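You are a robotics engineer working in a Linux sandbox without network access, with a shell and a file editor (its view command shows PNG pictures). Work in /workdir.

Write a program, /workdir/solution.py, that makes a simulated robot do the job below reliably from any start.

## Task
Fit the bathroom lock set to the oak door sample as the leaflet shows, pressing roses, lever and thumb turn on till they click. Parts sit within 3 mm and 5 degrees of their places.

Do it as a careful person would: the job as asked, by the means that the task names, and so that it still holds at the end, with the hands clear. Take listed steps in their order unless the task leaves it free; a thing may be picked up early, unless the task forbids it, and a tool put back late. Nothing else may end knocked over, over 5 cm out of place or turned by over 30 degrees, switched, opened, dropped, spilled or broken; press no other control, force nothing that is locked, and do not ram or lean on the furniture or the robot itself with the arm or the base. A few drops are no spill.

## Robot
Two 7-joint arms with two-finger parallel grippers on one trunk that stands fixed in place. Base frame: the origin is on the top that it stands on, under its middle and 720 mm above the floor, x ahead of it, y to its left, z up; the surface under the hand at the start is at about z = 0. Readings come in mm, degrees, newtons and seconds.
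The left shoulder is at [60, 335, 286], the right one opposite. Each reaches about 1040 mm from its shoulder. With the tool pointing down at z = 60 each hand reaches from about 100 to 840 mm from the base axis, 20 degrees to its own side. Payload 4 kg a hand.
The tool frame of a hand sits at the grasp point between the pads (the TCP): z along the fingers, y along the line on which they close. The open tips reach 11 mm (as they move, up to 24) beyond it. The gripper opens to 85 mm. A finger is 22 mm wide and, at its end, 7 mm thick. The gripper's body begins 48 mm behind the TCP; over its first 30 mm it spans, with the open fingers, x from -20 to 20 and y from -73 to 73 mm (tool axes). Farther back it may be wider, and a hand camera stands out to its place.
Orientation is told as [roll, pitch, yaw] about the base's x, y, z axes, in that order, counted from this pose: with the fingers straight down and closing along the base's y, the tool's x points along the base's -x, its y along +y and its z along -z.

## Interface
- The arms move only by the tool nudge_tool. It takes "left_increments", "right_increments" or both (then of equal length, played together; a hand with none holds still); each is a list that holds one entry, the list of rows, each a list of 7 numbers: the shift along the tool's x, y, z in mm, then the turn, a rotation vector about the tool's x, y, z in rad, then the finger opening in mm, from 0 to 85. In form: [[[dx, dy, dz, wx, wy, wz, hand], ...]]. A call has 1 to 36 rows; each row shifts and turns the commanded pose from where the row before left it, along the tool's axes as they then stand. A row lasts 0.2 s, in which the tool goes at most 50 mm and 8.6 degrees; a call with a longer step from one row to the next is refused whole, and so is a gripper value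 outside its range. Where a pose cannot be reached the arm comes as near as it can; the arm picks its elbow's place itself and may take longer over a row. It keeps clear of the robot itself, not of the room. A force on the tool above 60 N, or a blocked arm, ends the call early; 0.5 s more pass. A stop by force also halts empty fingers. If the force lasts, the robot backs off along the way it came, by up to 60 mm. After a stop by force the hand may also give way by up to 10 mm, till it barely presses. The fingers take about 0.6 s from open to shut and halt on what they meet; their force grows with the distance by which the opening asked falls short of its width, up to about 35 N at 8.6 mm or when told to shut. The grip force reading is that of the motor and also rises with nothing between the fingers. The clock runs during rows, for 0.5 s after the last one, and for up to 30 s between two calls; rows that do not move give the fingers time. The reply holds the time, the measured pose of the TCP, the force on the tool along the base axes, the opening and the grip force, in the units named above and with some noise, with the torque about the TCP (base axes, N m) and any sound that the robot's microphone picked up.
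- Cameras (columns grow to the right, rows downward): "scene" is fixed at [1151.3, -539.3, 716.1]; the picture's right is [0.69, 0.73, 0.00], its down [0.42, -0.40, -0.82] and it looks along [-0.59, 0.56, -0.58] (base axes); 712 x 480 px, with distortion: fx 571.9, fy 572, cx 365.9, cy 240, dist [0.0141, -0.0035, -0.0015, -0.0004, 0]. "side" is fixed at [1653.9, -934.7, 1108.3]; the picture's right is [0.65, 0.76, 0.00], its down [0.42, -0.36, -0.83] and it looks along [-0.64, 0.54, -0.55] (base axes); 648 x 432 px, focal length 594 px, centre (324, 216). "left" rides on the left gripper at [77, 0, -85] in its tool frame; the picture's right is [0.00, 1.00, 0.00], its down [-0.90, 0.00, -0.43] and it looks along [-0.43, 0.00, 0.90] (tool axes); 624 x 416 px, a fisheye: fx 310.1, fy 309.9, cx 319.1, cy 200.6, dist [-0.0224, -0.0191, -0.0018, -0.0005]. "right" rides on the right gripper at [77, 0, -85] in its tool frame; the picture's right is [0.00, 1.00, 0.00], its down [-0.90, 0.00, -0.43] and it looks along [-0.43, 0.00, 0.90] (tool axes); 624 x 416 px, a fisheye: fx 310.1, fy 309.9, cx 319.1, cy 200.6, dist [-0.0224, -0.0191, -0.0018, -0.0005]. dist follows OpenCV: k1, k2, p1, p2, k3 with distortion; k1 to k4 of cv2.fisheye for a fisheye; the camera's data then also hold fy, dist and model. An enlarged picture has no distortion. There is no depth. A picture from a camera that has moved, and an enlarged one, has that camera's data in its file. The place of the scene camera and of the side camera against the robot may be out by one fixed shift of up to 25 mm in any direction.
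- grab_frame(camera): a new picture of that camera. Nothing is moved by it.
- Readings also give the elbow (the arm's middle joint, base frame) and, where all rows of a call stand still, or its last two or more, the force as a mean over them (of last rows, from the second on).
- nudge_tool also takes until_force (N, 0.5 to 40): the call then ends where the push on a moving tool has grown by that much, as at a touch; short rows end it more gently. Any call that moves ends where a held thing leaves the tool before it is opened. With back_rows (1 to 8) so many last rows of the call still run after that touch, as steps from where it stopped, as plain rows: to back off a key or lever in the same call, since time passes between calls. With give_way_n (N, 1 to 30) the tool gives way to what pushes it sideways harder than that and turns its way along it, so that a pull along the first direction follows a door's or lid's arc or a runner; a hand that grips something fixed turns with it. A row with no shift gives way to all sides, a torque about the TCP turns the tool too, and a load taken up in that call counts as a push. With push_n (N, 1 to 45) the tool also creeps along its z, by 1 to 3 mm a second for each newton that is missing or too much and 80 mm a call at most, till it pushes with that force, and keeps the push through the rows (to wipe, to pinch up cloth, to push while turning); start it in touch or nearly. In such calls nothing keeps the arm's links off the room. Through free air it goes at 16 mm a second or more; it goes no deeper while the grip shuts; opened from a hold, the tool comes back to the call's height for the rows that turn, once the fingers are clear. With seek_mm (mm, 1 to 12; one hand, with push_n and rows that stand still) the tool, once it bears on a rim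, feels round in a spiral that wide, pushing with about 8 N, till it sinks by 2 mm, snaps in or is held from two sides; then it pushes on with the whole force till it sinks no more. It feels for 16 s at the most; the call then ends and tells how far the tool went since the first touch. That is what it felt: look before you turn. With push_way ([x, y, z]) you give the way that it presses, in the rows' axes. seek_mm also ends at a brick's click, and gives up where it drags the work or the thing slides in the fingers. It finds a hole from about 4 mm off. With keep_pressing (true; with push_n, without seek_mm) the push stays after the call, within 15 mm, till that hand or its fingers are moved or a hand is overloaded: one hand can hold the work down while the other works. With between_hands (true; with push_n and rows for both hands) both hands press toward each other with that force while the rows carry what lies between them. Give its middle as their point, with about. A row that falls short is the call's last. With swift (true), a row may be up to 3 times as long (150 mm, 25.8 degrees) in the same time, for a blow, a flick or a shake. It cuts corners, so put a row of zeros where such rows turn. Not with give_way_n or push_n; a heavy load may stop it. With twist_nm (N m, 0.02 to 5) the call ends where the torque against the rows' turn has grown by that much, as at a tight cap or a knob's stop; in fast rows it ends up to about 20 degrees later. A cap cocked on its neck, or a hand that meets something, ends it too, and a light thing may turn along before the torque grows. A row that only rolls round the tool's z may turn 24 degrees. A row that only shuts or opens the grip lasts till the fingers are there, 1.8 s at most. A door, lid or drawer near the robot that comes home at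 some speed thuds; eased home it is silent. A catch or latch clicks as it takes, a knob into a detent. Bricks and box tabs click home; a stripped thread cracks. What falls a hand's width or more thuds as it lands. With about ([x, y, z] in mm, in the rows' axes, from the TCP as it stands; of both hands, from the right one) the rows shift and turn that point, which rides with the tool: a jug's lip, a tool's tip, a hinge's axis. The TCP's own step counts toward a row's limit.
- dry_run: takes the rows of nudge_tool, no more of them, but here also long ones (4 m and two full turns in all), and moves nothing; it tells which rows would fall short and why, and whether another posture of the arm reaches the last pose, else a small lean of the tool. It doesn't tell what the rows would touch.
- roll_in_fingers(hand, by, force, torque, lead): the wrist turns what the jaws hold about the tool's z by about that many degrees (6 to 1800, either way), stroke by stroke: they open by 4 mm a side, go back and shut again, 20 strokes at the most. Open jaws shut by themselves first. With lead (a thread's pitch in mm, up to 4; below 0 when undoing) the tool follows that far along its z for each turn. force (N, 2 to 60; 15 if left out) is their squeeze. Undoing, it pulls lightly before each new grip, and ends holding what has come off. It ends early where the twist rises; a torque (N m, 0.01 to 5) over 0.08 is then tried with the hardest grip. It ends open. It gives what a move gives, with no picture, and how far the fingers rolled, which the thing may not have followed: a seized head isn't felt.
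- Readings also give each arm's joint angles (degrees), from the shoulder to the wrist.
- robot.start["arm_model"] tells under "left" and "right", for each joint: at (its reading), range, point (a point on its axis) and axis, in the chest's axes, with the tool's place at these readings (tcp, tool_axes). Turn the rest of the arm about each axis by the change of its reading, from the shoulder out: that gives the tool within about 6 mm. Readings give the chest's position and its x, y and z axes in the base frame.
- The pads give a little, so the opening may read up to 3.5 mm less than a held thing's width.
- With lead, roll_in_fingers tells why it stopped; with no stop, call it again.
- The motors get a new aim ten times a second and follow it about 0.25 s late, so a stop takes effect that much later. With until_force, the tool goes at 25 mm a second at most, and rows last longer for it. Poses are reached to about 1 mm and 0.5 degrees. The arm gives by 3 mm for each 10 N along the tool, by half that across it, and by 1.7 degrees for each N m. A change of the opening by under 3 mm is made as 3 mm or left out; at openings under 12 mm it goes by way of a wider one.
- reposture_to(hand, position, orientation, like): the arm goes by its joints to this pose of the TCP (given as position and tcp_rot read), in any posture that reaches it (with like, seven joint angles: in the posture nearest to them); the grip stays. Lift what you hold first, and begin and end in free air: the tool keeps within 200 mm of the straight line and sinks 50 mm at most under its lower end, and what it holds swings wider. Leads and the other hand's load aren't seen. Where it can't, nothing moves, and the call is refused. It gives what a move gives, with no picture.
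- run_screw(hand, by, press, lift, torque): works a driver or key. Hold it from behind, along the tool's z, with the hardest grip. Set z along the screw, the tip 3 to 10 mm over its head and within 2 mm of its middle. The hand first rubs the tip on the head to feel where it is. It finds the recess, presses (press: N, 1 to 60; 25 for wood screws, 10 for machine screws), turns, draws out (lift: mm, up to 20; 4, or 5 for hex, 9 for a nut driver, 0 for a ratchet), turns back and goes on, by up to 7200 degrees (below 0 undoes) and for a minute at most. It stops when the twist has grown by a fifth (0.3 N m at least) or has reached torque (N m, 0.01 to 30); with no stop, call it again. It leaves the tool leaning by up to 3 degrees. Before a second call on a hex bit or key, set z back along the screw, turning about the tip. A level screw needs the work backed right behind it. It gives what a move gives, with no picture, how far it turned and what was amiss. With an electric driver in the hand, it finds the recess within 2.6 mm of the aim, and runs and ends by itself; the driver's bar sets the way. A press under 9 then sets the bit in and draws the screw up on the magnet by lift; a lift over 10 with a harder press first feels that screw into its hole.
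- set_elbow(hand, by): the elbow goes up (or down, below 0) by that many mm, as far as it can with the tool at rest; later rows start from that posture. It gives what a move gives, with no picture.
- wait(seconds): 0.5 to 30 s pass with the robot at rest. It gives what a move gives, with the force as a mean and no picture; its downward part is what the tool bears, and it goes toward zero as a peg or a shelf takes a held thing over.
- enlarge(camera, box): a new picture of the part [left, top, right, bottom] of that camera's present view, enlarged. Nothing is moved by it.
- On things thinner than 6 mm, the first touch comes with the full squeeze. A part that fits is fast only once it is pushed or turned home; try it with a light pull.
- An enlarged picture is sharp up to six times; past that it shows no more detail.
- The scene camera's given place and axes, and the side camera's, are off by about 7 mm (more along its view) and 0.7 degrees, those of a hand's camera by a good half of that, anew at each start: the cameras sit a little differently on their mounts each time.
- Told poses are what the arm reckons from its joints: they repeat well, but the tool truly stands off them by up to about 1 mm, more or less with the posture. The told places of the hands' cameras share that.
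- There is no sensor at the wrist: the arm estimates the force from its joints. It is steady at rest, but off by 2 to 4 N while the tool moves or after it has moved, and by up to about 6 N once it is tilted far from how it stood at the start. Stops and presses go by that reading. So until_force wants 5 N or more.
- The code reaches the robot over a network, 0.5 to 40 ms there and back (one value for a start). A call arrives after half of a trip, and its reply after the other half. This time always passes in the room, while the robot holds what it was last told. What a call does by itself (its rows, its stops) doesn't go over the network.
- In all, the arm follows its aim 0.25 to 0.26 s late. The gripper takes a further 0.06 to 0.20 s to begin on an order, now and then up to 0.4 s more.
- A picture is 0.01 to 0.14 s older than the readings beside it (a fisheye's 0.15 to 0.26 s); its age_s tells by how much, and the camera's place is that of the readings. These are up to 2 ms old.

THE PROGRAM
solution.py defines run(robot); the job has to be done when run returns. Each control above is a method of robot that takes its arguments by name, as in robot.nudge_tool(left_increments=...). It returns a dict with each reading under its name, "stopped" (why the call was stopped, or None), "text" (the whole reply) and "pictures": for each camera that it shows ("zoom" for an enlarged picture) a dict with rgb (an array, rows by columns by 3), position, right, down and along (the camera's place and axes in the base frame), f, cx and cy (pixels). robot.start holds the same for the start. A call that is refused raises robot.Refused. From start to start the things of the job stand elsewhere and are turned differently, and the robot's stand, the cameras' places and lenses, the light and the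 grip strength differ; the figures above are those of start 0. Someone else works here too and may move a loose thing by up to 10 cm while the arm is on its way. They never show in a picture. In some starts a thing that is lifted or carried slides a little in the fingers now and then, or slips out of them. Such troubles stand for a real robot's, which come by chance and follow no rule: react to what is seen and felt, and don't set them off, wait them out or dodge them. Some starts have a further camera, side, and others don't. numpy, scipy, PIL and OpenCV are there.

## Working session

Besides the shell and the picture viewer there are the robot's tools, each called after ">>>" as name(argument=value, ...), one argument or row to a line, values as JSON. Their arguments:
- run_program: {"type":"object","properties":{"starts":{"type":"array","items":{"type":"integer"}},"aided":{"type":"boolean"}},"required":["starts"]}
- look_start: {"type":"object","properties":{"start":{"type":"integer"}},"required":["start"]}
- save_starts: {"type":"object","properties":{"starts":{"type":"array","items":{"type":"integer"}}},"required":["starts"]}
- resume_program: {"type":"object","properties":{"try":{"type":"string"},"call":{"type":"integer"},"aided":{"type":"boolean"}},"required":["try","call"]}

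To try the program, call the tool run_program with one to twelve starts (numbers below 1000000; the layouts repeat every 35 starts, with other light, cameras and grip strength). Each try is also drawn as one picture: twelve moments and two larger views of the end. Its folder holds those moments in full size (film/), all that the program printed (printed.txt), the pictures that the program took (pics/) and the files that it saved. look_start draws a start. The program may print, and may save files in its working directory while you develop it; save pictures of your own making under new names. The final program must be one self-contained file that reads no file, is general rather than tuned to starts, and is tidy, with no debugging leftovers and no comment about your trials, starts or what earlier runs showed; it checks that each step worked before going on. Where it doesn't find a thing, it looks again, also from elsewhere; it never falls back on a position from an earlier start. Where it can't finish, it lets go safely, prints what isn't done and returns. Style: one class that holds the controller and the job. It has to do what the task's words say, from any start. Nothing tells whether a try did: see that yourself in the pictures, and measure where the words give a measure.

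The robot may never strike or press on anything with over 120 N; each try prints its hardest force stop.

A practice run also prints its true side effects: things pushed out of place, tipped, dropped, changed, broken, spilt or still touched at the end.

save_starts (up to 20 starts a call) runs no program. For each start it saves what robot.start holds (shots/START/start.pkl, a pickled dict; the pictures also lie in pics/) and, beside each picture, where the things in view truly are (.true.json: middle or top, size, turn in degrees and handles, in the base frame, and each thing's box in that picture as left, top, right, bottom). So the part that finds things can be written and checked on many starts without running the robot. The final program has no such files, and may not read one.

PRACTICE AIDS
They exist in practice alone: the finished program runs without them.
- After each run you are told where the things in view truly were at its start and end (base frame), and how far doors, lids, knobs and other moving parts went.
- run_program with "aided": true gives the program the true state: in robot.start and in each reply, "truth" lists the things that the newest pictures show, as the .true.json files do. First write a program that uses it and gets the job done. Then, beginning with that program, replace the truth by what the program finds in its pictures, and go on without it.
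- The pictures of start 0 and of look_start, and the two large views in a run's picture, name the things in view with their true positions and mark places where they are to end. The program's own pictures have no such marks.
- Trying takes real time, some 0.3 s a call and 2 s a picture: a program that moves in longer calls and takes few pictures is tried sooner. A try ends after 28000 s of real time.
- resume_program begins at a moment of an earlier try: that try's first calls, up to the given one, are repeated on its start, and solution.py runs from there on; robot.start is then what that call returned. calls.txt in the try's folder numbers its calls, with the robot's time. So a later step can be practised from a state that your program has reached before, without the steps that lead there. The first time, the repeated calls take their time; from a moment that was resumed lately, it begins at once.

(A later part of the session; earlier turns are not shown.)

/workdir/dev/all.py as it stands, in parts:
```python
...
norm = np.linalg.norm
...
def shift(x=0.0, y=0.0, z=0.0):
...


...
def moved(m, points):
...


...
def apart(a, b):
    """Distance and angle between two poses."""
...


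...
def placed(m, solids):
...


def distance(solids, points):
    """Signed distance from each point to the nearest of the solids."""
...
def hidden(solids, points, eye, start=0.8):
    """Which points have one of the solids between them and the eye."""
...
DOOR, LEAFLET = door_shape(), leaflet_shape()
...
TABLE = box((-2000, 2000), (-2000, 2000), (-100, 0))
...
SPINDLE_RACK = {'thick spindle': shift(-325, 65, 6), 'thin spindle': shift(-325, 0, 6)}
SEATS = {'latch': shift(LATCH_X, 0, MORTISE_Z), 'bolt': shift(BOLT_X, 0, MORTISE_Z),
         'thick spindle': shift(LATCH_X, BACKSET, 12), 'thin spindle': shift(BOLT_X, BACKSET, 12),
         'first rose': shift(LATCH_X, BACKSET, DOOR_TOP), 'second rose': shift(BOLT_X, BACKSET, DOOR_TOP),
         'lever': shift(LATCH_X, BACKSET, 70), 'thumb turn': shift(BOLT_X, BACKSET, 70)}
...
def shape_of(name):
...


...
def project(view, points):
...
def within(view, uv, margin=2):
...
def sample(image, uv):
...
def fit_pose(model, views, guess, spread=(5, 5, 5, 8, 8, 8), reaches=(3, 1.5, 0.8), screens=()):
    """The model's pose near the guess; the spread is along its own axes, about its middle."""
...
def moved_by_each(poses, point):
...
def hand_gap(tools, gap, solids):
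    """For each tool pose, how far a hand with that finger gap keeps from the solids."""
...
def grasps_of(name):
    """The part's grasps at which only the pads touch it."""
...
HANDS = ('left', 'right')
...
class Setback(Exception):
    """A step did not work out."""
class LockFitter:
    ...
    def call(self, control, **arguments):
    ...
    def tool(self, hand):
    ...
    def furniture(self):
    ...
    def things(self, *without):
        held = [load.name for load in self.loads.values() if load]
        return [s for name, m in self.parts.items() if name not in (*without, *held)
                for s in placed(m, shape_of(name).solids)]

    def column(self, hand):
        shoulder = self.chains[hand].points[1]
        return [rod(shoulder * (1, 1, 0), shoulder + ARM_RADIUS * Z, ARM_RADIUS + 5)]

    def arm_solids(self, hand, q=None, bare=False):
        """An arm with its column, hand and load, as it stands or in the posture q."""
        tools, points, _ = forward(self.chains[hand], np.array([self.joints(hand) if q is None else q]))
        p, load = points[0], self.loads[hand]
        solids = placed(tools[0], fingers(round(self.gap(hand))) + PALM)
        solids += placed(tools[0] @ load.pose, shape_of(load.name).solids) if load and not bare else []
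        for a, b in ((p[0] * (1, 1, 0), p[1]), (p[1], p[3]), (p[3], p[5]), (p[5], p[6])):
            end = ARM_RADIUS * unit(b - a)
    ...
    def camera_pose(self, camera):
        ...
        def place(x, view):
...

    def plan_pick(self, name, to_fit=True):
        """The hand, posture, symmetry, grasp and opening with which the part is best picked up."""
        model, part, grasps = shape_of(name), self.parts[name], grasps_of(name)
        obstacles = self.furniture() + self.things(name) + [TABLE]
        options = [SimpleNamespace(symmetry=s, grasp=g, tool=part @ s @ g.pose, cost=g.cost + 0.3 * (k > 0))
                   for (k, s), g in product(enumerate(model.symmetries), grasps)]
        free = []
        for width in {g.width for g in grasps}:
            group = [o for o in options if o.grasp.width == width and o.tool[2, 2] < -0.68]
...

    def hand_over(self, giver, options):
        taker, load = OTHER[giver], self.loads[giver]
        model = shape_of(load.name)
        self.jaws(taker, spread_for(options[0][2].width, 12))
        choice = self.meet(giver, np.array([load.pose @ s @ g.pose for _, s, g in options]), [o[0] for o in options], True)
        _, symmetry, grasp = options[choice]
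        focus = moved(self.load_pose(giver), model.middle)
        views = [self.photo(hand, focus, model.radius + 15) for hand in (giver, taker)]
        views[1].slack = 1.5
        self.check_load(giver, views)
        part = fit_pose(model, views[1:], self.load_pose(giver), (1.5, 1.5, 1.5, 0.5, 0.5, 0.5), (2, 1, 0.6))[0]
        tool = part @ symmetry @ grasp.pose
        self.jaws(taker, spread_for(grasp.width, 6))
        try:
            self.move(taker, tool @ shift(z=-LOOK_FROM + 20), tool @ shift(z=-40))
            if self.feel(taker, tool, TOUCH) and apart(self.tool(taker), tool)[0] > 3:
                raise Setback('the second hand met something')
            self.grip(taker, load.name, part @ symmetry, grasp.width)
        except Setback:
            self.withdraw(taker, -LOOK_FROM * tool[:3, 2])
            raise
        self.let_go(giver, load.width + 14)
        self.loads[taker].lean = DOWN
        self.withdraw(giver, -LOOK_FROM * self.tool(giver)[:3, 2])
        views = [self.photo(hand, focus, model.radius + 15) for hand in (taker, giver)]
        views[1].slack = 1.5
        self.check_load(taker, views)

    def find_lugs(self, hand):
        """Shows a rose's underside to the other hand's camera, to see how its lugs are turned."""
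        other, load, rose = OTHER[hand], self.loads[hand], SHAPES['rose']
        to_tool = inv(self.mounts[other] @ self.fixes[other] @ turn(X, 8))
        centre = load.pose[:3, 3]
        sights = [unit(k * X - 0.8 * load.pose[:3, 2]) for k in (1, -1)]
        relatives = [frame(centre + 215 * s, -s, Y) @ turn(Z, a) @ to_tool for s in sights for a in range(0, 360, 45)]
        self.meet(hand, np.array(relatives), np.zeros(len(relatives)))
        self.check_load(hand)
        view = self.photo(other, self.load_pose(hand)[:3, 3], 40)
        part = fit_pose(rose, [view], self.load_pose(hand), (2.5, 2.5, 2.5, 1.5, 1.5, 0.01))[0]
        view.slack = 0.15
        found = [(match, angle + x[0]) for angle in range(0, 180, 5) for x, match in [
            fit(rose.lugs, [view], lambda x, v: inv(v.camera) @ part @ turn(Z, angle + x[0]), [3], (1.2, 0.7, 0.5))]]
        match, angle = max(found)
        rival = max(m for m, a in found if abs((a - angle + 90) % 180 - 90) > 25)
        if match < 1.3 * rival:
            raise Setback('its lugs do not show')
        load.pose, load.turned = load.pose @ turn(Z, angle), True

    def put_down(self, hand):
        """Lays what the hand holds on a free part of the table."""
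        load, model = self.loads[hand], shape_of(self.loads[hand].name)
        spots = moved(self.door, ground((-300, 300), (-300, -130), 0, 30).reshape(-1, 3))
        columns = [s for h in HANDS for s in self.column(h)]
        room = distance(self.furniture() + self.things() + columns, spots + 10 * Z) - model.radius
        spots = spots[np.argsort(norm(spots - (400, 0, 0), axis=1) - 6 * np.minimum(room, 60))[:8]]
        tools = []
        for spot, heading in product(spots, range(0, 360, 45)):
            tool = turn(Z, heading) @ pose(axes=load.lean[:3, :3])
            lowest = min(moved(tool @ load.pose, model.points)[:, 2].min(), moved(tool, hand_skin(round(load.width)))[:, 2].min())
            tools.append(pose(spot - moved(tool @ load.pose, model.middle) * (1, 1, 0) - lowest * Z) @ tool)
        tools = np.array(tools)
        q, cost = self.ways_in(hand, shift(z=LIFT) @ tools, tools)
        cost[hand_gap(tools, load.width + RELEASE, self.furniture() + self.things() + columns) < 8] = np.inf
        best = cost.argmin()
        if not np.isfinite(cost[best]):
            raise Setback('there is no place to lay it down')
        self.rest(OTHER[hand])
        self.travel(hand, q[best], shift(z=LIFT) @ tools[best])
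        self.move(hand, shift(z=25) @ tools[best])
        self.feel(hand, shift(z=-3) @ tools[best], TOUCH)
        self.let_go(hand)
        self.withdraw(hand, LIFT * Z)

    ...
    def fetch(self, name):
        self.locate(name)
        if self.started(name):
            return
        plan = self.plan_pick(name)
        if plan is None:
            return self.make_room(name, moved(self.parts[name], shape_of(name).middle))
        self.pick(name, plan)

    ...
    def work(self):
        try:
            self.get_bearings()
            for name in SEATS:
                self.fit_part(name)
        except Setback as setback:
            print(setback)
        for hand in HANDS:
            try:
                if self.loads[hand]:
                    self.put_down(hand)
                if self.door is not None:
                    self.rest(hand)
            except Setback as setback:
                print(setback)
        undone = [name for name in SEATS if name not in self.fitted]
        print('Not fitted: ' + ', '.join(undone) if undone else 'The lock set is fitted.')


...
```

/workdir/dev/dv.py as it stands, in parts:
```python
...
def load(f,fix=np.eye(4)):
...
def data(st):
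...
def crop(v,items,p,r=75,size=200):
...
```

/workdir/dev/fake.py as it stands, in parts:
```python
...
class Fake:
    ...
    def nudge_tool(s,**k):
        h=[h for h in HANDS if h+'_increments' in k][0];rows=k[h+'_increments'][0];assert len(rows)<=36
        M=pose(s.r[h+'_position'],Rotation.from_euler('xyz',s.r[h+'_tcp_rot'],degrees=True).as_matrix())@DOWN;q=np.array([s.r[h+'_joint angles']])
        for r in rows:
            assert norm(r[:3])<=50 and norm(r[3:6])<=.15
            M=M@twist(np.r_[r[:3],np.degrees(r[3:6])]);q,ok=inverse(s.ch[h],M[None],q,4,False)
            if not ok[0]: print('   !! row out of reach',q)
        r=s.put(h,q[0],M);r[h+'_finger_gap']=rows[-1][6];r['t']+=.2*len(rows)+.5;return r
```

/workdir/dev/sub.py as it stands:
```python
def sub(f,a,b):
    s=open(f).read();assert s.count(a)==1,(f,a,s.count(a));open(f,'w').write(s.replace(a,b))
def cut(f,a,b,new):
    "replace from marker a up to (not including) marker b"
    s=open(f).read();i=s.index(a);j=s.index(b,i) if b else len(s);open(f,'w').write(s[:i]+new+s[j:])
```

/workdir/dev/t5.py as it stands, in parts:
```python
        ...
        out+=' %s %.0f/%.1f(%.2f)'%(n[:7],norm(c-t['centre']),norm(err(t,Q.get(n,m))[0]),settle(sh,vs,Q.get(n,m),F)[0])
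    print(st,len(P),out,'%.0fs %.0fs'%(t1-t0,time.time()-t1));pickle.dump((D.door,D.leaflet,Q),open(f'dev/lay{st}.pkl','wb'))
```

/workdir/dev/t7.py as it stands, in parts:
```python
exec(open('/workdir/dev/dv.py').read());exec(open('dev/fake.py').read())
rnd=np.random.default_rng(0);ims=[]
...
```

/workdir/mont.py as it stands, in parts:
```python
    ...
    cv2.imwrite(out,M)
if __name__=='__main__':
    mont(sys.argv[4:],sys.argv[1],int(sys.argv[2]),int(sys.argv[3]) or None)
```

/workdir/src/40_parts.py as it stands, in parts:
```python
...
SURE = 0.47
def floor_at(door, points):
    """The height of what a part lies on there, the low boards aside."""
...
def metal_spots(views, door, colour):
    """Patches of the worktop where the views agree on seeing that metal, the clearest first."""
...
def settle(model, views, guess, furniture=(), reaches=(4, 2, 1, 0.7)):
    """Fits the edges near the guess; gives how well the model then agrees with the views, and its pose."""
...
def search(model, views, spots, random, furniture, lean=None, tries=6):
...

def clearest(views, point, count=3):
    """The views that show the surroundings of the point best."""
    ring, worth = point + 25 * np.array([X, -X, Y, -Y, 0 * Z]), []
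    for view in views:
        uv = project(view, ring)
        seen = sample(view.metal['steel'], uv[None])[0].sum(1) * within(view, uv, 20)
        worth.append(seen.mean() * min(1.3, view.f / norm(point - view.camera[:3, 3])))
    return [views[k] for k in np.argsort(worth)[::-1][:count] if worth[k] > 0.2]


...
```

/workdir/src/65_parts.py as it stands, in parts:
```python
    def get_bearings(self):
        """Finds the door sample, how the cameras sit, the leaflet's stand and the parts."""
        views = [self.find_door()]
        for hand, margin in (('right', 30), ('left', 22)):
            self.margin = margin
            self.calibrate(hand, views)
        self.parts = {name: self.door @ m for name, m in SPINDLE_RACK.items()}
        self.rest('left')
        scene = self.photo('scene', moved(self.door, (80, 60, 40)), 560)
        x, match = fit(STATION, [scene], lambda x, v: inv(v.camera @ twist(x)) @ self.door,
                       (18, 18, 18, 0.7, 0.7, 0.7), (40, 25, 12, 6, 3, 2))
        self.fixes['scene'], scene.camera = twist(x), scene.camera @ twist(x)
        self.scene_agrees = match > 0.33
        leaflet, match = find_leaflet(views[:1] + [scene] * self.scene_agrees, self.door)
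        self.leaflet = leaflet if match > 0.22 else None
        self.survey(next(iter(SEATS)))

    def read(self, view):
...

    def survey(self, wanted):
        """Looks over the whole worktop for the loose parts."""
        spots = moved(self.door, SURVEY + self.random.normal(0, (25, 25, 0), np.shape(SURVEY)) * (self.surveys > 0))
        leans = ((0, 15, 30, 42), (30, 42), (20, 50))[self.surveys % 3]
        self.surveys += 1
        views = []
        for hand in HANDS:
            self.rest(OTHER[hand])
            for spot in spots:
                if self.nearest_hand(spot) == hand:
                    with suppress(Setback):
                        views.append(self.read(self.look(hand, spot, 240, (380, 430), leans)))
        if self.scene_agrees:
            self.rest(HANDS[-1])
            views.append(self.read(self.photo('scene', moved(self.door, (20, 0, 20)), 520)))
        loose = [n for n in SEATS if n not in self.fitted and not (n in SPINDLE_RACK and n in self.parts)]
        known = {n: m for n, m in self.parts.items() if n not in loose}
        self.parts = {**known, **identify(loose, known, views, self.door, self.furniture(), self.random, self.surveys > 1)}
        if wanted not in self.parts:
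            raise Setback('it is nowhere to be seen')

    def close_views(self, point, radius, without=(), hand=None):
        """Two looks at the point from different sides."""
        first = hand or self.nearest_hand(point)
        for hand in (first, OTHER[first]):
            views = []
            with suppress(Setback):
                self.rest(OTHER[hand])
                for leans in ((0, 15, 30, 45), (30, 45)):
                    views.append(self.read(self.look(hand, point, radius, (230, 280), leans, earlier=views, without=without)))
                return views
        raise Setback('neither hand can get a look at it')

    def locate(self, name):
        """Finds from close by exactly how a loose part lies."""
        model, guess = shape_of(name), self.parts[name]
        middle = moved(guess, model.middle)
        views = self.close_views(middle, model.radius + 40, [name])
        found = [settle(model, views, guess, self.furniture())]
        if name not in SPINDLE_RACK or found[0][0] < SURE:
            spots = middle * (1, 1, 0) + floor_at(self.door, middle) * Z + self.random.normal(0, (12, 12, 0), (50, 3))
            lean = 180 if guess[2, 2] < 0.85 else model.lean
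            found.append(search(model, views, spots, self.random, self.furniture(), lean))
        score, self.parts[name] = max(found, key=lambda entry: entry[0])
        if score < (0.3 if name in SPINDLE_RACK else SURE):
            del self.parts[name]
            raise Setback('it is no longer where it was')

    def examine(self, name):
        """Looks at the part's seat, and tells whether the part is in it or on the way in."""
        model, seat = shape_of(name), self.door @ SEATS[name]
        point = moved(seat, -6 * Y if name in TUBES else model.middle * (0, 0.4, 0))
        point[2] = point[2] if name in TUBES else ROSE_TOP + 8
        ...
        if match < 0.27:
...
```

View /workdir/v/a.png

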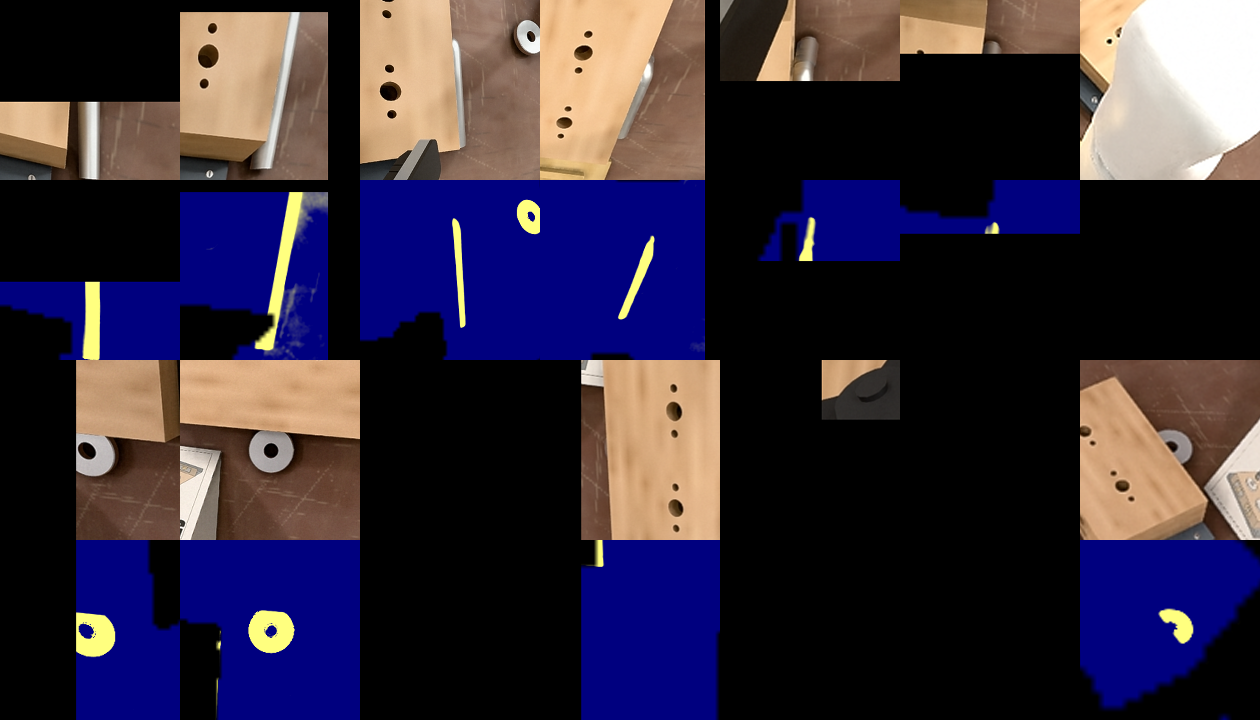

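```bash
cd /workdir; cat > /tmp/e.py <<'EOF'
exec(open('dev/sub.py').read())
f='src/40_parts.py'
cut(f,'def clearest(',None,'''def clearest(views, point, door, count=3):
    """The views that show the surroundings of the point best."""
    ring, worth, body = point + 25 * np.array([X, -X, Y, -Y, 0 * Z]), [], placed(door, DOOR.solids)
    ring = np.r_[ring[distance(body, ring) > 8], [point]]
    for view in views:
        uv, eye = project(view, ring), view.camera[:3, 3]
        seen = sample(view.metal['steel'], uv[None])[0].sum(1) * within(view, uv, 20) * ~hidden(body, ring, eye)
        worth.append(seen.mean() ** 2 * min(1.3, view.f / norm(point - eye)))
    return [views[k] for k in np.argsort(worth)[::-1][:count] if worth[k] > max(0.12, 0.35 * max(worth))]


def unclaimed(patch, parts):
    taken = [s for name, m in parts.items() for s in placed(m, shape_of(name).solids)]
    return patch[np.min([distance(taken, patch + z * Z) for z in (10, 25, 45)], 0) > 10]


def identify(names, known, views, door, furniture, random, tumbled):
    """Poses for the named parts. Distinctive shapes go first; each takes the patches that it explains."""
    patches = {colour: metal_spots(views, door, colour) for colour in ('steel', 'brass')}
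    found, tried = dict(known), {}
    for name in sorted(names, key=lambda n: (n in SPINDLE_RACK, n == 'thumb turn', n == 'lever', n == 'latch')):
        model, best = shape_of(name), (SURE - 0.1 * (name in SPINDLE_RACK), None)
        for k, patch in enumerate(patches[model.colour]):
            patch = unclaimed(patch, found)
            seen_by = clearest(views, patch.mean(0) + 15 * Z, door) if len(patch) > len(model.points) / 18 else None
            if not seen_by:
                continue
            key = id(model), k, len(patch)
            if key not in tried:
                leans = {model.lean, 180 if tumbled else model.lean}
                score, m = max((search(model, seen_by, patch, random, furniture, lean, 4) for lean in leans), key=lambda entry: entry[0])
                covered = np.min([distance(placed(m, model.solids), patch + z * Z) for z in (10, 25)], 0) < 12
                tried[key] = score - 0.15 * (1 - covered.mean()), m
            best = max(best, tried[key], key=lambda entry: entry[0])
        if best[1] is not None:
            found[name] = best[1]
    return found
''')
f='src/65_parts.py'
sub(f,"        self.survey(next(iter(SEATS)))\n","        self.survey()\n")
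sub(f,"def survey(self, wanted):","def survey(self):")
cut(f,"        loose = [n for n in SEATS if n not in self.fitted and not","    def close_views",'''        held = [load.name for load in self.loads.values() if load]
        self.parts = {n: m for n, m in self.parts.items() if n in (*self.fitted, *SPINDLE_RACK, *held)}
        self.identify(views)
        for colour in {shape_of(name).colour for name in SEATS if name not in self.parts}:
            patches = [unclaimed(patch, self.parts) for patch in metal_spots(views, self.door, colour)]
            for patch in [patch for patch in patches if len(patch) > 20][:4]:
                if any(shape_of(name).colour == colour for name in SEATS if name not in self.parts):
                    with suppress(Setback):
                        self.identify(self.close_views(patch.mean(0) + 15 * Z, 120))

    def identify(self, views):
        missing = [name for name in SEATS if name not in self.parts]
        self.parts = identify(missing, self.parts, views, self.door, self.furniture(), self.random, self.surveys > 1)

''')
cut(f,"        found = [settle(model, views, guess, self.furniture())]","    def examine",'''        if name in SPINDLE_RACK and apart(guess, self.door @ SPINDLE_RACK[name])[0] < 5:
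            self.parts[name], match = fit_pose(model, views, guess, (1, 1, 1, 0.7, 0.7, 1), (2.5, 1.2, 0.7), self.furniture())
            if match > 0.2:
                return
        spots = middle * (1, 1, 0) + floor_at(self.door, middle) * Z + self.random.normal(0, (12, 12, 0), (50, 3))
        lean = 180 if guess[2, 2] < 0.85 else model.lean
        found = settle(model, views, guess, self.furniture()), search(model, views, spots, self.random, self.furniture(), lean)
        score, self.parts[name] = max(found, key=lambda entry: entry[0])
        if score < SURE - 0.1 * (name in SPINDLE_RACK):
            del self.parts[name]
            raise Setback('it is no longer where it was')

''')
EOF
python3 /tmp/e.py; export OMP_NUM_THREADS=1 OPENBLAS_NUM_THREADS=1; (python3 dev/t5.py 0 2 3 5 8 11 12 > /tmp/o1 2>&1 &) ; python3 dev/t5.py 14 19 22 24 26 30; sleep 20; cat /tmp/o1
```

```text
14 8  thick s 0/1.0(0.45) thin sp 0/0.6(0.58) bolt 1/1.5(0.92) first r 1/0.4(0.92) second  2/1.2(0.88) latch 1/0.8(0.70) lever 2/1.0(0.75) thumb t 1/0.7(0.73) 28s 21s
19 8  thick s 1/1.0(0.45) thin sp 1/0.6(0.56) bolt 1/0.6(0.90) first r 2/0.7(0.93) second  2/0.9(0.94) latch 2/1.0(0.78) lever 1/1.4(0.76) thumb t 2/1.4(0.78) 25s 17s
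22 8  thick s 1/1.3(0.40) thin sp 1/1.7(0.51) bolt 1/1.1(0.90) first r 2/0.8(0.88) second  3/1.8(0.67) latch 1/1.5(0.76) lever 8/3.8(0.60) thumb t 1/1.6(0.80) 32s 17s
24 8  thick s 0/0.9(0.52) thin sp 0/0.9(0.50) bolt 2/1.3(0.90) first r 1/1.2(0.84) second  2/1.2(0.90) latch 1/0.4(0.78) lever 4/1.6(0.60) thumb t 2/1.4(0.79) 25s 18s
26 8  thick s 1/1.6(0.40) thin sp 1/2.0(0.58) bolt 3/1.6(0.86) first r 1/0.3(0.89) second  1/1.0(0.83) latch 2/2.0(0.70) lever 0/0.9(0.72) thumb t 0/0.6(0.75) 27s 17s
30 8  thick s 1/0.7(0.44) thin sp 1/1.4(0.60) bolt 2/1.0(0.91) first r 2/1.6(0.90) second  1/0.9(0.90) latch 2/1.3(0.72) lever 1/1.7(0.66) thumb t 1/1.1(0.73) 20s 17s
```

```bash
sleep 15; cat /tmp/o1
```

```text
0 8  thick s 1/0.9(0.40) thin sp 1/0.8(0.53) bolt 1/0.8(0.94) first r 2/1.8(0.95) second  1/0.8(0.90) latch 2/1.7(0.75) lever 8/1.7(0.76) thumb t 2/1.4(0.78) 24s 21s
2 8  thick s 1/1.1(0.48) thin sp 1/0.8(0.56) bolt 1/1.0(0.86) first r 1/0.8(0.94) second  1/0.3(0.92) latch 1/0.9(0.83) lever 7/1.5(0.80) thumb t 1/0.6(0.77) 22s 18s
3 8  thick s 1/1.3(0.39) thin sp 1/0.8(0.45) bolt 2/0.5(0.84) first r 3/0.3(0.85) second  1/1.2(0.84) latch 2/1.2(0.77) lever 3/2.1(0.66) thumb t 1/0.6(0.65) 26s 17s
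5 7  thick s 1/1.1(0.49) thin sp 1/1.5(0.60) bolt 2/1.5(0.91) first r 1/1.1(0.92) second  1/0.5(0.86) latch 2/1.0(0.79) thumb t 1/1.1(0.81) 31s 14s
8 8  thick s 0/0.9(0.44) thin sp 0/0.9(0.53) bolt 1/0.4(0.85) first r 1/1.0(0.94) second  1/0.6(0.94) latch 1/1.5(0.84) lever 1/1.0(0.79) thumb t 1/1.2(0.68) 28s 17s
11 8  thick s 1/1.0(0.50) thin sp 1/0.9(0.58) bolt 1/0.8(0.94) first r 1/1.3(0.75) second  1/1.2(0.77) latch 1/1.5(0.71) lever 1/1.6(0.60) thumb t 1/1.3(0.63) 22s 17s
12 8  thick s 1/0.4(0.48) thin sp 1/1.1(0.57) bolt 3/1.6(0.81) first r 2/1.9(0.80) second  2/2.2(0.80) latch 1/1.4(0.71) lever 3/2.5(0.59) thumb t 2/1.5(0.62) 26s 20s
```

```bash
cd /workdir; cat > dev/sim.py <<'EOF'
exec(open('/workdir/dev/dv.py').read());exec(open('dev/fake.py').read())
import traceback
real_fit_pose,real_fit=fit_pose,fit
def fit_pose(model,views,guess,*a,**k): return guess,.5
def fit(model,views,place,spread,*a,**k):
    if len(spread)==1:
        g=place(np.zeros(1),views[0]);fit.n=getattr(fit,'n',0)+1
        return np.zeros(1),(.6 if fit.n%36==fit.pick else .1)
    return np.zeros(len(spread)),.5
class Dry(LockFitter):
    def photo(s,c,p,r): 
        s.call('wait',seconds=.5);return SimpleNamespace(screens=[],camera=s.camera_pose(c),slack=1)
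    def read(s,v): return v
    def get_bearings(s): s.margin=22
    def check_load(s,h,views=None): return .5
    def locate(s,n):
        s.close_views(moved(s.parts[n],shape_of(n).middle),60,[n])
    def examine(s,n):
        s.close_views(moved(s.door@SEATS[n],(0,0,10)),60,[n]);return n in s.parts
    def holds(s,h,w): return True
    def grip(s,h,n,part,w):
        LockFitter.grip(s,h,n,part,w);s.robot.r[h+'_finger_gap']=w;s.now=s.robot.r;s.openings[h]=w
    def press(s,h,way,forces): s.sounds.append('snap')
    def survey(s): raise Setback('survey')
    def recover(s):
        LockFitter.recover(s)
def wrap(n):
    f=getattr(Dry,n)
    def g(s,*a,**k):
        t=time.time();t0=s.now['t']
        try: r=f(s,*a,**k)
        except Setback as e: LOG.append('%s!(%s)'%(n,e));raise
        if n=='plan_pick': LOG.append('| %s:'%a[0]+('NONE' if r is None else ' %s c%.1f/%.1f lean%.0f'%(r.hand[0],r.cost,r.total,np.degrees(np.arccos(-r.tool[2,2]))))+' %.0fs'%(time.time()-t))
        elif n!='pick': LOG.append('%s[%.0f,%.0fs]'%(n,s.now['t']-t0,time.time()-t))
        return r
    setattr(Dry,n,g)
for n in('plan_pick','pick','hand_over','find_lugs','put_down','insert','make_room'): wrap(n)
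def layout(st):
    door,leaflet,P=pickle.load(open(f'dev/lay{st}.pkl','rb'));return door,leaflet,P
if __name__=='__main__':
  for st in map(int,sys.argv[1:]):
    s=Dry(Fake(st));s.door,s.leaflet,s.parts=layout(st);LOG=[];t=time.time();fit.pick=1+st*7%35;fit.n=0
    try: s.work()
    except Exception: traceback.print_exc()
    print(st,'T=%.0f cpu=%.0f'%(s.now['t'],time.time()-t),' '.join(LOG).replace('|','\n   '),flush=True)
EOF
export OMP_NUM_THREADS=1 OPENBLAS_NUM_THREADS=1; timeout 550 python3 dev/sim.py 0
```

```text
The lock set is fitted.
0 T=469 cpu=25 
    latch: l c1.1/1.8 lean3 0s insert[22,0s] 
    bolt: l c0.4/1.1 lean4 0s insert[20,0s] 
    thick spindle: r c0.5/0.9 lean1 1s insert[11,0s] 
    thin spindle: r c0.5/0.9 lean0 1s insert[11,0s] 
    first rose: r c1.9/2.4 lean19 2s find_lugs[9,0s] insert[14,0s] 
    second rose: l c1.9/2.0 lean15 2s find_lugs[10,0s] insert[16,0s] 
    lever: l c3.5/9.9 lean15 1s hand_over[26,1s] insert[18,0s] 
    thumb turn: r c0.7/7.3 lean8 1s hand_over[26,1s] insert[17,0s]
```

```bash
cd /workdir; export OMP_NUM_THREADS=1 OPENBLAS_NUM_THREADS=1; (timeout 550 python3 dev/sim.py 2 3 5 8 11 12 > /tmp/o1 2>&1 &) ; timeout 550 python3 dev/sim.py 14 19 22 24 26 30 > /tmp/o2 2>&1; sleep 30; cat /tmp/o1 /tmp/o2 | sed 's/insert\[[0-9]*,[0-9]s\]/I/; s/find_lugs\[[0-9]*,[0-9]s\]/L/' | tr '\n' ' ' | sed 's/  */ /g; s/The lock set is fitted./\nOK/g; s/Not fitted/\nNot fitted/g'
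```

```text
lever: the fingers cannot get at it lever: the fingers cannot get at it lever: the fingers cannot get at it lever: the fingers cannot get at it lever: the fingers cannot get at it lever: the fingers cannot get at it lever: the fingers cannot get at it lever: the fingers cannot get at it the lever could not be fitted 
Not fitted: lever, thumb turn 2 T=412 cpu=30 latch: l c0.6/1.3 lean4 1s I bolt: l c0.3/0.9 lean12 0s I thick spindle: r c0.5/0.9 lean0 1s I thin spindle: l c0.6/0.8 lean0 1s I first rose: r c0.2/0.6 lean0 2s L I second rose: r c1.2/1.6 lean10 2s L I lever: l c4.4/29.4 lean30 1s put_down[10,0s] lever:NONE 0s make_room!(the fingers cannot get at it) lever:NONE 1s make_room!(the fingers cannot get at it) lever:NONE 0s make_room!(the fingers cannot get at it) lever:NONE 0s make_room!(the fingers cannot get at it) lever:NONE 0s make_room!(the fingers cannot get at it) lever:NONE 1s make_room!(the fingers cannot get at it) lever:NONE 1s make_room!(the fingers cannot get at it) lever:NONE 1s make_room!(the fingers cannot get at it) lever: the fingers cannot get at it lever: the fingers cannot get at it lever: the fingers cannot get at it lever: the fingers cannot get at it lever: the fingers cannot get at it lever: the fingers cannot get at it lever: the fingers cannot get at it lever: the fingers cannot get at it the lever could not be fitted 
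Not fitted: lever, thumb turn 3 T=422 cpu=33 latch: l c1.7/2.5 lean6 0s I bolt: r c3.3/3.6 lean1 0s I thick spindle: r c0.5/0.9 lean0 1s I thin spindle: r c0.5/1.2 lean1 0s I first rose: r c0.3/0.7 lean0 2s L I second rose: l c1.3/1.6 lean10 2s L I lever:NONE 1s make_room!(the fingers cannot get at it) lever:NONE 1s make_room!(the fingers cannot get at it) lever:NONE 1s make_room!(the fingers cannot get at it) lever:NONE 1s make_room!(the fingers cannot get at it) lever:NONE 1s make_room!(the fingers cannot get at it) lever:NONE 1s make_room!(the fingers cannot get at it) lever:NONE 1s make_room!(the fingers cannot get at it) lever:NONE 1s make_room!(the fingers cannot get at it) Traceback (most recent call last): File "/workdir/dev/sim.py", line 43, in <module> try: s.work() ~~~~~~^^ File "/workdir/dev/all.py", line 1915, in work self.fit_part(name) ~~~~~~~~~~~~~^^^^^^ File "/workdir/dev/all.py", line 1890, in fit_part self.examine(name) or self.survey(name) ~~~~~~~~~~~^^^^^^ TypeError: Dry.survey() takes 1 positional argument but 2 were given 5 T=308 cpu=17 latch: r c0.9/1.7 lean4 0s I bolt: l c0.7/4.1 lean9 0s I thick spindle: l c1.1/1.5 lean12 0s I thin spindle: l c1.6/1.8 lean12 0s I first rose: r c0.6/1.0 lean0 2s L I second rose: l c2.1/2.5 lean19 2s L I lever: the fingers cannot get at it lever: the fingers cannot get at it lever: the fingers cannot get at it lever: the fingers cannot get at it lever: the fingers cannot get at it lever: the fingers cannot get at it lever: the fingers cannot get at it lever: the fingers cannot get at it the lever could not be fitted 
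Not fitted: lever, thumb turn 8 T=411 cpu=29 latch: l c0.4/1.1 lean4 0s I bolt: l c3.3/3.7 lean6 0s I thick spindle: r c0.5/0.9 lean0 0s I thin spindle: l c0.6/0.8 lean0 0s I first rose: r c0.2/0.6 lean0 2s L I second rose: r c0.5/0.7 lean0 2s L I lever:NONE 1s make_room!(the fingers cannot get at it) lever:NONE 1s make_room!(the fingers cannot get at it) lever:NONE 1s make_room!(the fingers cannot get at it) lever:NONE 1s make_room!(the fingers cannot get at it) lever:NONE 1s make_room!(the fingers cannot get at it) lever:NONE 1s make_room!(the fingers cannot get at it) lever:NONE 1s make_room!(the fingers cannot get at it) lever:NONE 1s make_room!(the fingers cannot get at it) bolt: the fingers cannot get at it bolt: the fingers cannot get at it bolt: the fingers cannot get at it bolt: the fingers cannot get at it bolt: the fingers cannot get at it bolt: the fingers cannot get at it bolt: the fingers cannot get at it bolt: the fingers cannot get at it the bolt could not be fitted 
Not fitted: bolt, thick spindle, thin spindle, first rose, second rose, lever, thumb turn 11 T=159 cpu=9 latch: l c1.3/2.1 lean4 0s I bolt:NONE 0s make_room!(the fingers cannot get at it) bolt:NONE 0s make_room!(the fingers cannot get at it) bolt:NONE 0s make_room!(the fingers cannot get at it) bolt:NONE 0s make_room!(the fingers cannot get at it) bolt:NONE 0s make_room!(the fingers cannot get at it) bolt:NONE 0s make_room!(the fingers cannot get at it) bolt:NONE 0s make_room!(the fingers cannot get at it) bolt:NONE 0s make_room!(the fingers cannot get at it) 
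OK 12 T=456 cpu=26 latch: l c0.5/1.2 lean4 1s I bolt: r c0.3/1.9 lean4 1s I thick spindle: r c0.5/0.9 lean0 1s I thin spindle: l c0.5/0.8 lean0 1s I first rose: r c2.2/2.5 lean19 2s L I second rose: r c0.3/0.6 lean0 2s L I lever: l c1.4/7.8 lean3 1s hand_over[21,0s] I thumb turn: r c3.8/11.4 lean8 1s hand_over[24,1s] I 
OK 14 T=470 cpu=26 latch: r c0.4/2.2 lean4 1s I bolt: r c1.6/2.4 lean4 0s I thick spindle: r c0.5/0.9 lean0 1s I thin spindle: r c0.4/0.9 lean0 1s I first rose: r c0.5/0.6 lean0 2s L I second rose: l c1.2/1.8 lean10 2s L I lever: l c1.2/7.7 lean16 1s hand_over[21,1s] I thumb turn: r c0.6/7.2 lean7 1s hand_over[22,1s] I thumb turn: the fingers cannot get at it thumb turn: the fingers cannot get at it thumb turn: the fingers cannot get at it thumb turn: the fingers cannot get at it thumb turn: the fingers cannot get at it thumb turn: the fingers cannot get at it thumb turn: the fingers cannot get at it thumb turn: the fingers cannot get at it the thumb turn could not be fitted 
Not fitted: thumb turn 19 T=468 cpu=33 latch: l c2.0/2.4 lean9 0s I bolt: l c0.7/1.5 lean4 0s I thick spindle: r c0.5/0.9 lean0 1s I thin spindle: l c0.6/0.8 lean0 1s I first rose: r c0.2/0.7 lean0 3s L I second rose: r c0.3/0.6 lean0 2s L I lever: l c0.9/7.3 lean3 1s hand_over[20,1s] I thumb turn:NONE 0s make_room!(the fingers cannot get at it) thumb turn:NONE 0s make_room!(the fingers cannot get at it) thumb turn:NONE 0s make_room!(the fingers cannot get at it) thumb turn:NONE 0s make_room!(the fingers cannot get at it) thumb turn:NONE 0s make_room!(the fingers cannot get at it) thumb turn:NONE 0s make_room!(the fingers cannot get at it) thumb turn:NONE 0s make_room!(the fingers cannot get at it) thumb turn:NONE 0s make_room!(the fingers cannot get at it) 
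OK 22 T=529 cpu=29 latch: r c4.5/29.5 lean16 0s put_down[13,0s] latch: r c3.5/6.4 lean4 0s I bolt: l c1.2/1.9 lean4 0s I thick spindle: r c0.5/0.8 lean0 1s I thin spindle: r c0.6/0.8 lean1 1s I first rose: l c0.4/0.8 lean0 2s L I second rose: l c0.2/0.3 lean0 2s L I lever: r c0.5/6.8 lean3 1s hand_over[20,1s] I thumb turn: r c3.9/11.6 lean8 0s hand_over[33,2s] I lever: the fingers cannot get at it lever: the fingers cannot get at it lever: the fingers cannot get at it lever: the fingers cannot get at it lever: the fingers cannot get at it lever: the fingers cannot get at it lever: the fingers cannot get at it lever: the fingers cannot get at it the lever could not be fitted 
Not fitted: lever, thumb turn 24 T=440 cpu=29 latch: l c0.5/1.2 lean1 0s I bolt: r c0.8/2.5 lean4 0s I thick spindle: r c0.5/0.9 lean0 1s I thin spindle: l c0.6/0.8 lean0 1s I first rose: l c1.1/1.4 lean10 2s L I second rose: r c0.7/1.0 lean0 2s L I lever:NONE 0s make_room!(the fingers cannot get at it) lever:NONE 0s make_room!(the fingers cannot get at it) lever:NONE 0s make_room!(the fingers cannot get at it) lever:NONE 0s make_room!(the fingers cannot get at it) lever:NONE 0s make_room!(the fingers cannot get at it) lever:NONE 1s make_room!(the fingers cannot get at it) lever:NONE 1s make_room!(the fingers cannot get at it) lever:NONE 1s make_room!(the fingers cannot get at it) bolt: the fingers cannot get at it bolt: the fingers cannot get at it bolt: the fingers cannot get at it bolt: the fingers cannot get at it bolt: the fingers cannot get at it bolt: the fingers cannot get at it bolt: the fingers cannot get at it bolt: the fingers cannot get at it the bolt could not be fitted 
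Not fitted: bolt, thick spindle, thin spindle, first rose, second rose, lever, thumb turn 26 T=168 cpu=11 latch: r c1.0/2.8 lean4 0s I bolt:NONE 0s make_room!(the fingers cannot get at it) bolt:NONE 0s make_room!(the fingers cannot get at it) bolt:NONE 0s make_room!(the fingers cannot get at it) bolt:NONE 0s make_room!(the fingers cannot get at it) bolt:NONE 0s make_room!(the fingers cannot get at it) bolt:NONE 0s make_room!(the fingers cannot get at it) bolt:NONE 0s make_room!(the fingers cannot get at it) bolt:NONE 0s make_room!(the fingers cannot get at it) 
OK 30 T=468 cpu=25 latch: r c3.6/10.2 lean11 1s hand_over[24,1s] I bolt: l c0.4/1.1 lean4 0s I thick spindle: r c0.5/0.9 lean0 1s I thin spindle: l c0.6/0.8 lean0 1s I first rose: r c0.5/0.8 lean0 2s L I second rose: r c0.4/0.9 lean0 3s L I lever: l c4.5/10.9 lean20 1s hand_over[21,1s] I thumb turn: l c1.0/7.8 lean8 0s hand_over[20,0s] I 
```

```bash
cd /workdir; cat > dev/t8.py <<'EOF'
exec(open('dev/sim.py').read().split("if __name__")[0])
ims=[]
for st,name in ((2,'lever'),(3,'lever'),(8,'lever'),(24,'lever'),(11,'bolt'),(26,'bolt'),(19,'thumb turn'),(22,'latch')):
    s=Dry(Fake(st));s.door,s.leaflet,s.parts=layout(st);m=shape_of(name);part=s.parts[name]
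    tools=np.array([part@sy@g.pose for sy in m.symmetries for g in grasps_of(name)]);W=np.array([g.width for sy in m.symmetries for g in grasps_of(name)])
    up=tools[:,2,2]<-.5;tools,W=tools[up],W[up]
    def room(obs): return np.array([min(hand_gap(t[None]@shift(z=-b),g,obs)[0] for b,g in((0,w),(0,w+9),(20,w+9),(50,w+9))) for t,w in zip(tools,W)])
    rt,rf,ro=room([TABLE]),room(s.furniture()),room(s.things(name))
    reach=np.min([norm(moved_by_each(tools,-310*Z)-s.chains[h].points[1],axis=1) for h in HANDS],0)
    print(st,name,'lowest %.1f'%moved(part,m.points)[:,2].min(),len(tools),'table ok',(rt>1.2).sum(),'furn ok',(rf>1.2).sum(),'things ok',(ro>1.2).sum(),'reach ok',(reach<730).sum(),'best room in reach %.1f'%np.minimum(np.minimum(rt,rf),ro)[reach<730].max(initial=-99),'min reach %.0f'%reach.min())
    D=data(st);c=moved(part,m.middle);v=min(D.close,key=lambda x:norm(x[1]-c))[2]
    ims.append(np.vstack([crop(w,[(m,part)],c,105,200) for w in v[:2]]))
cv2.imwrite('v/a.png',np.hstack(ims))
EOF
python3 dev/t8.py
```

```text
2 lever lowest 0.8 304 table ok 40 furn ok 286 things ok 304 reach ok 16 best room in reach 3.4 min reach 686
3 lever lowest 1.5 296 table ok 264 furn ok 74 things ok 296 reach ok 104 best room in reach 3.4 min reach 511
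8 lever lowest 0.2 304 table ok 40 furn ok 73 things ok 304 reach ok 106 best room in reach -4.9 min reach 587
24 lever lowest -1.4 312 table ok 14 furn ok 224 things ok 312 reach ok 84 best room in reach -3.2 min reach 607
11 bolt lowest -0.4 52 table ok 32 furn ok 10 things ok 52 reach ok 52 best room in reach 0.8 min reach 151
26 bolt lowest -0.7 52 table ok 32 furn ok 0 things ok 52 reach ok 52 best room in reach -2.9 min reach 282
19 thumb turn lowest 13.4 98 table ok 98 furn ok 10 things ok 98 reach ok 32 best room in reach -1.2 min reach 577
22 latch lowest -0.5 52 table ok 32 furn ok 52 things ok 52 reach ok 52 best room in reach 5.4 min reach 175
```

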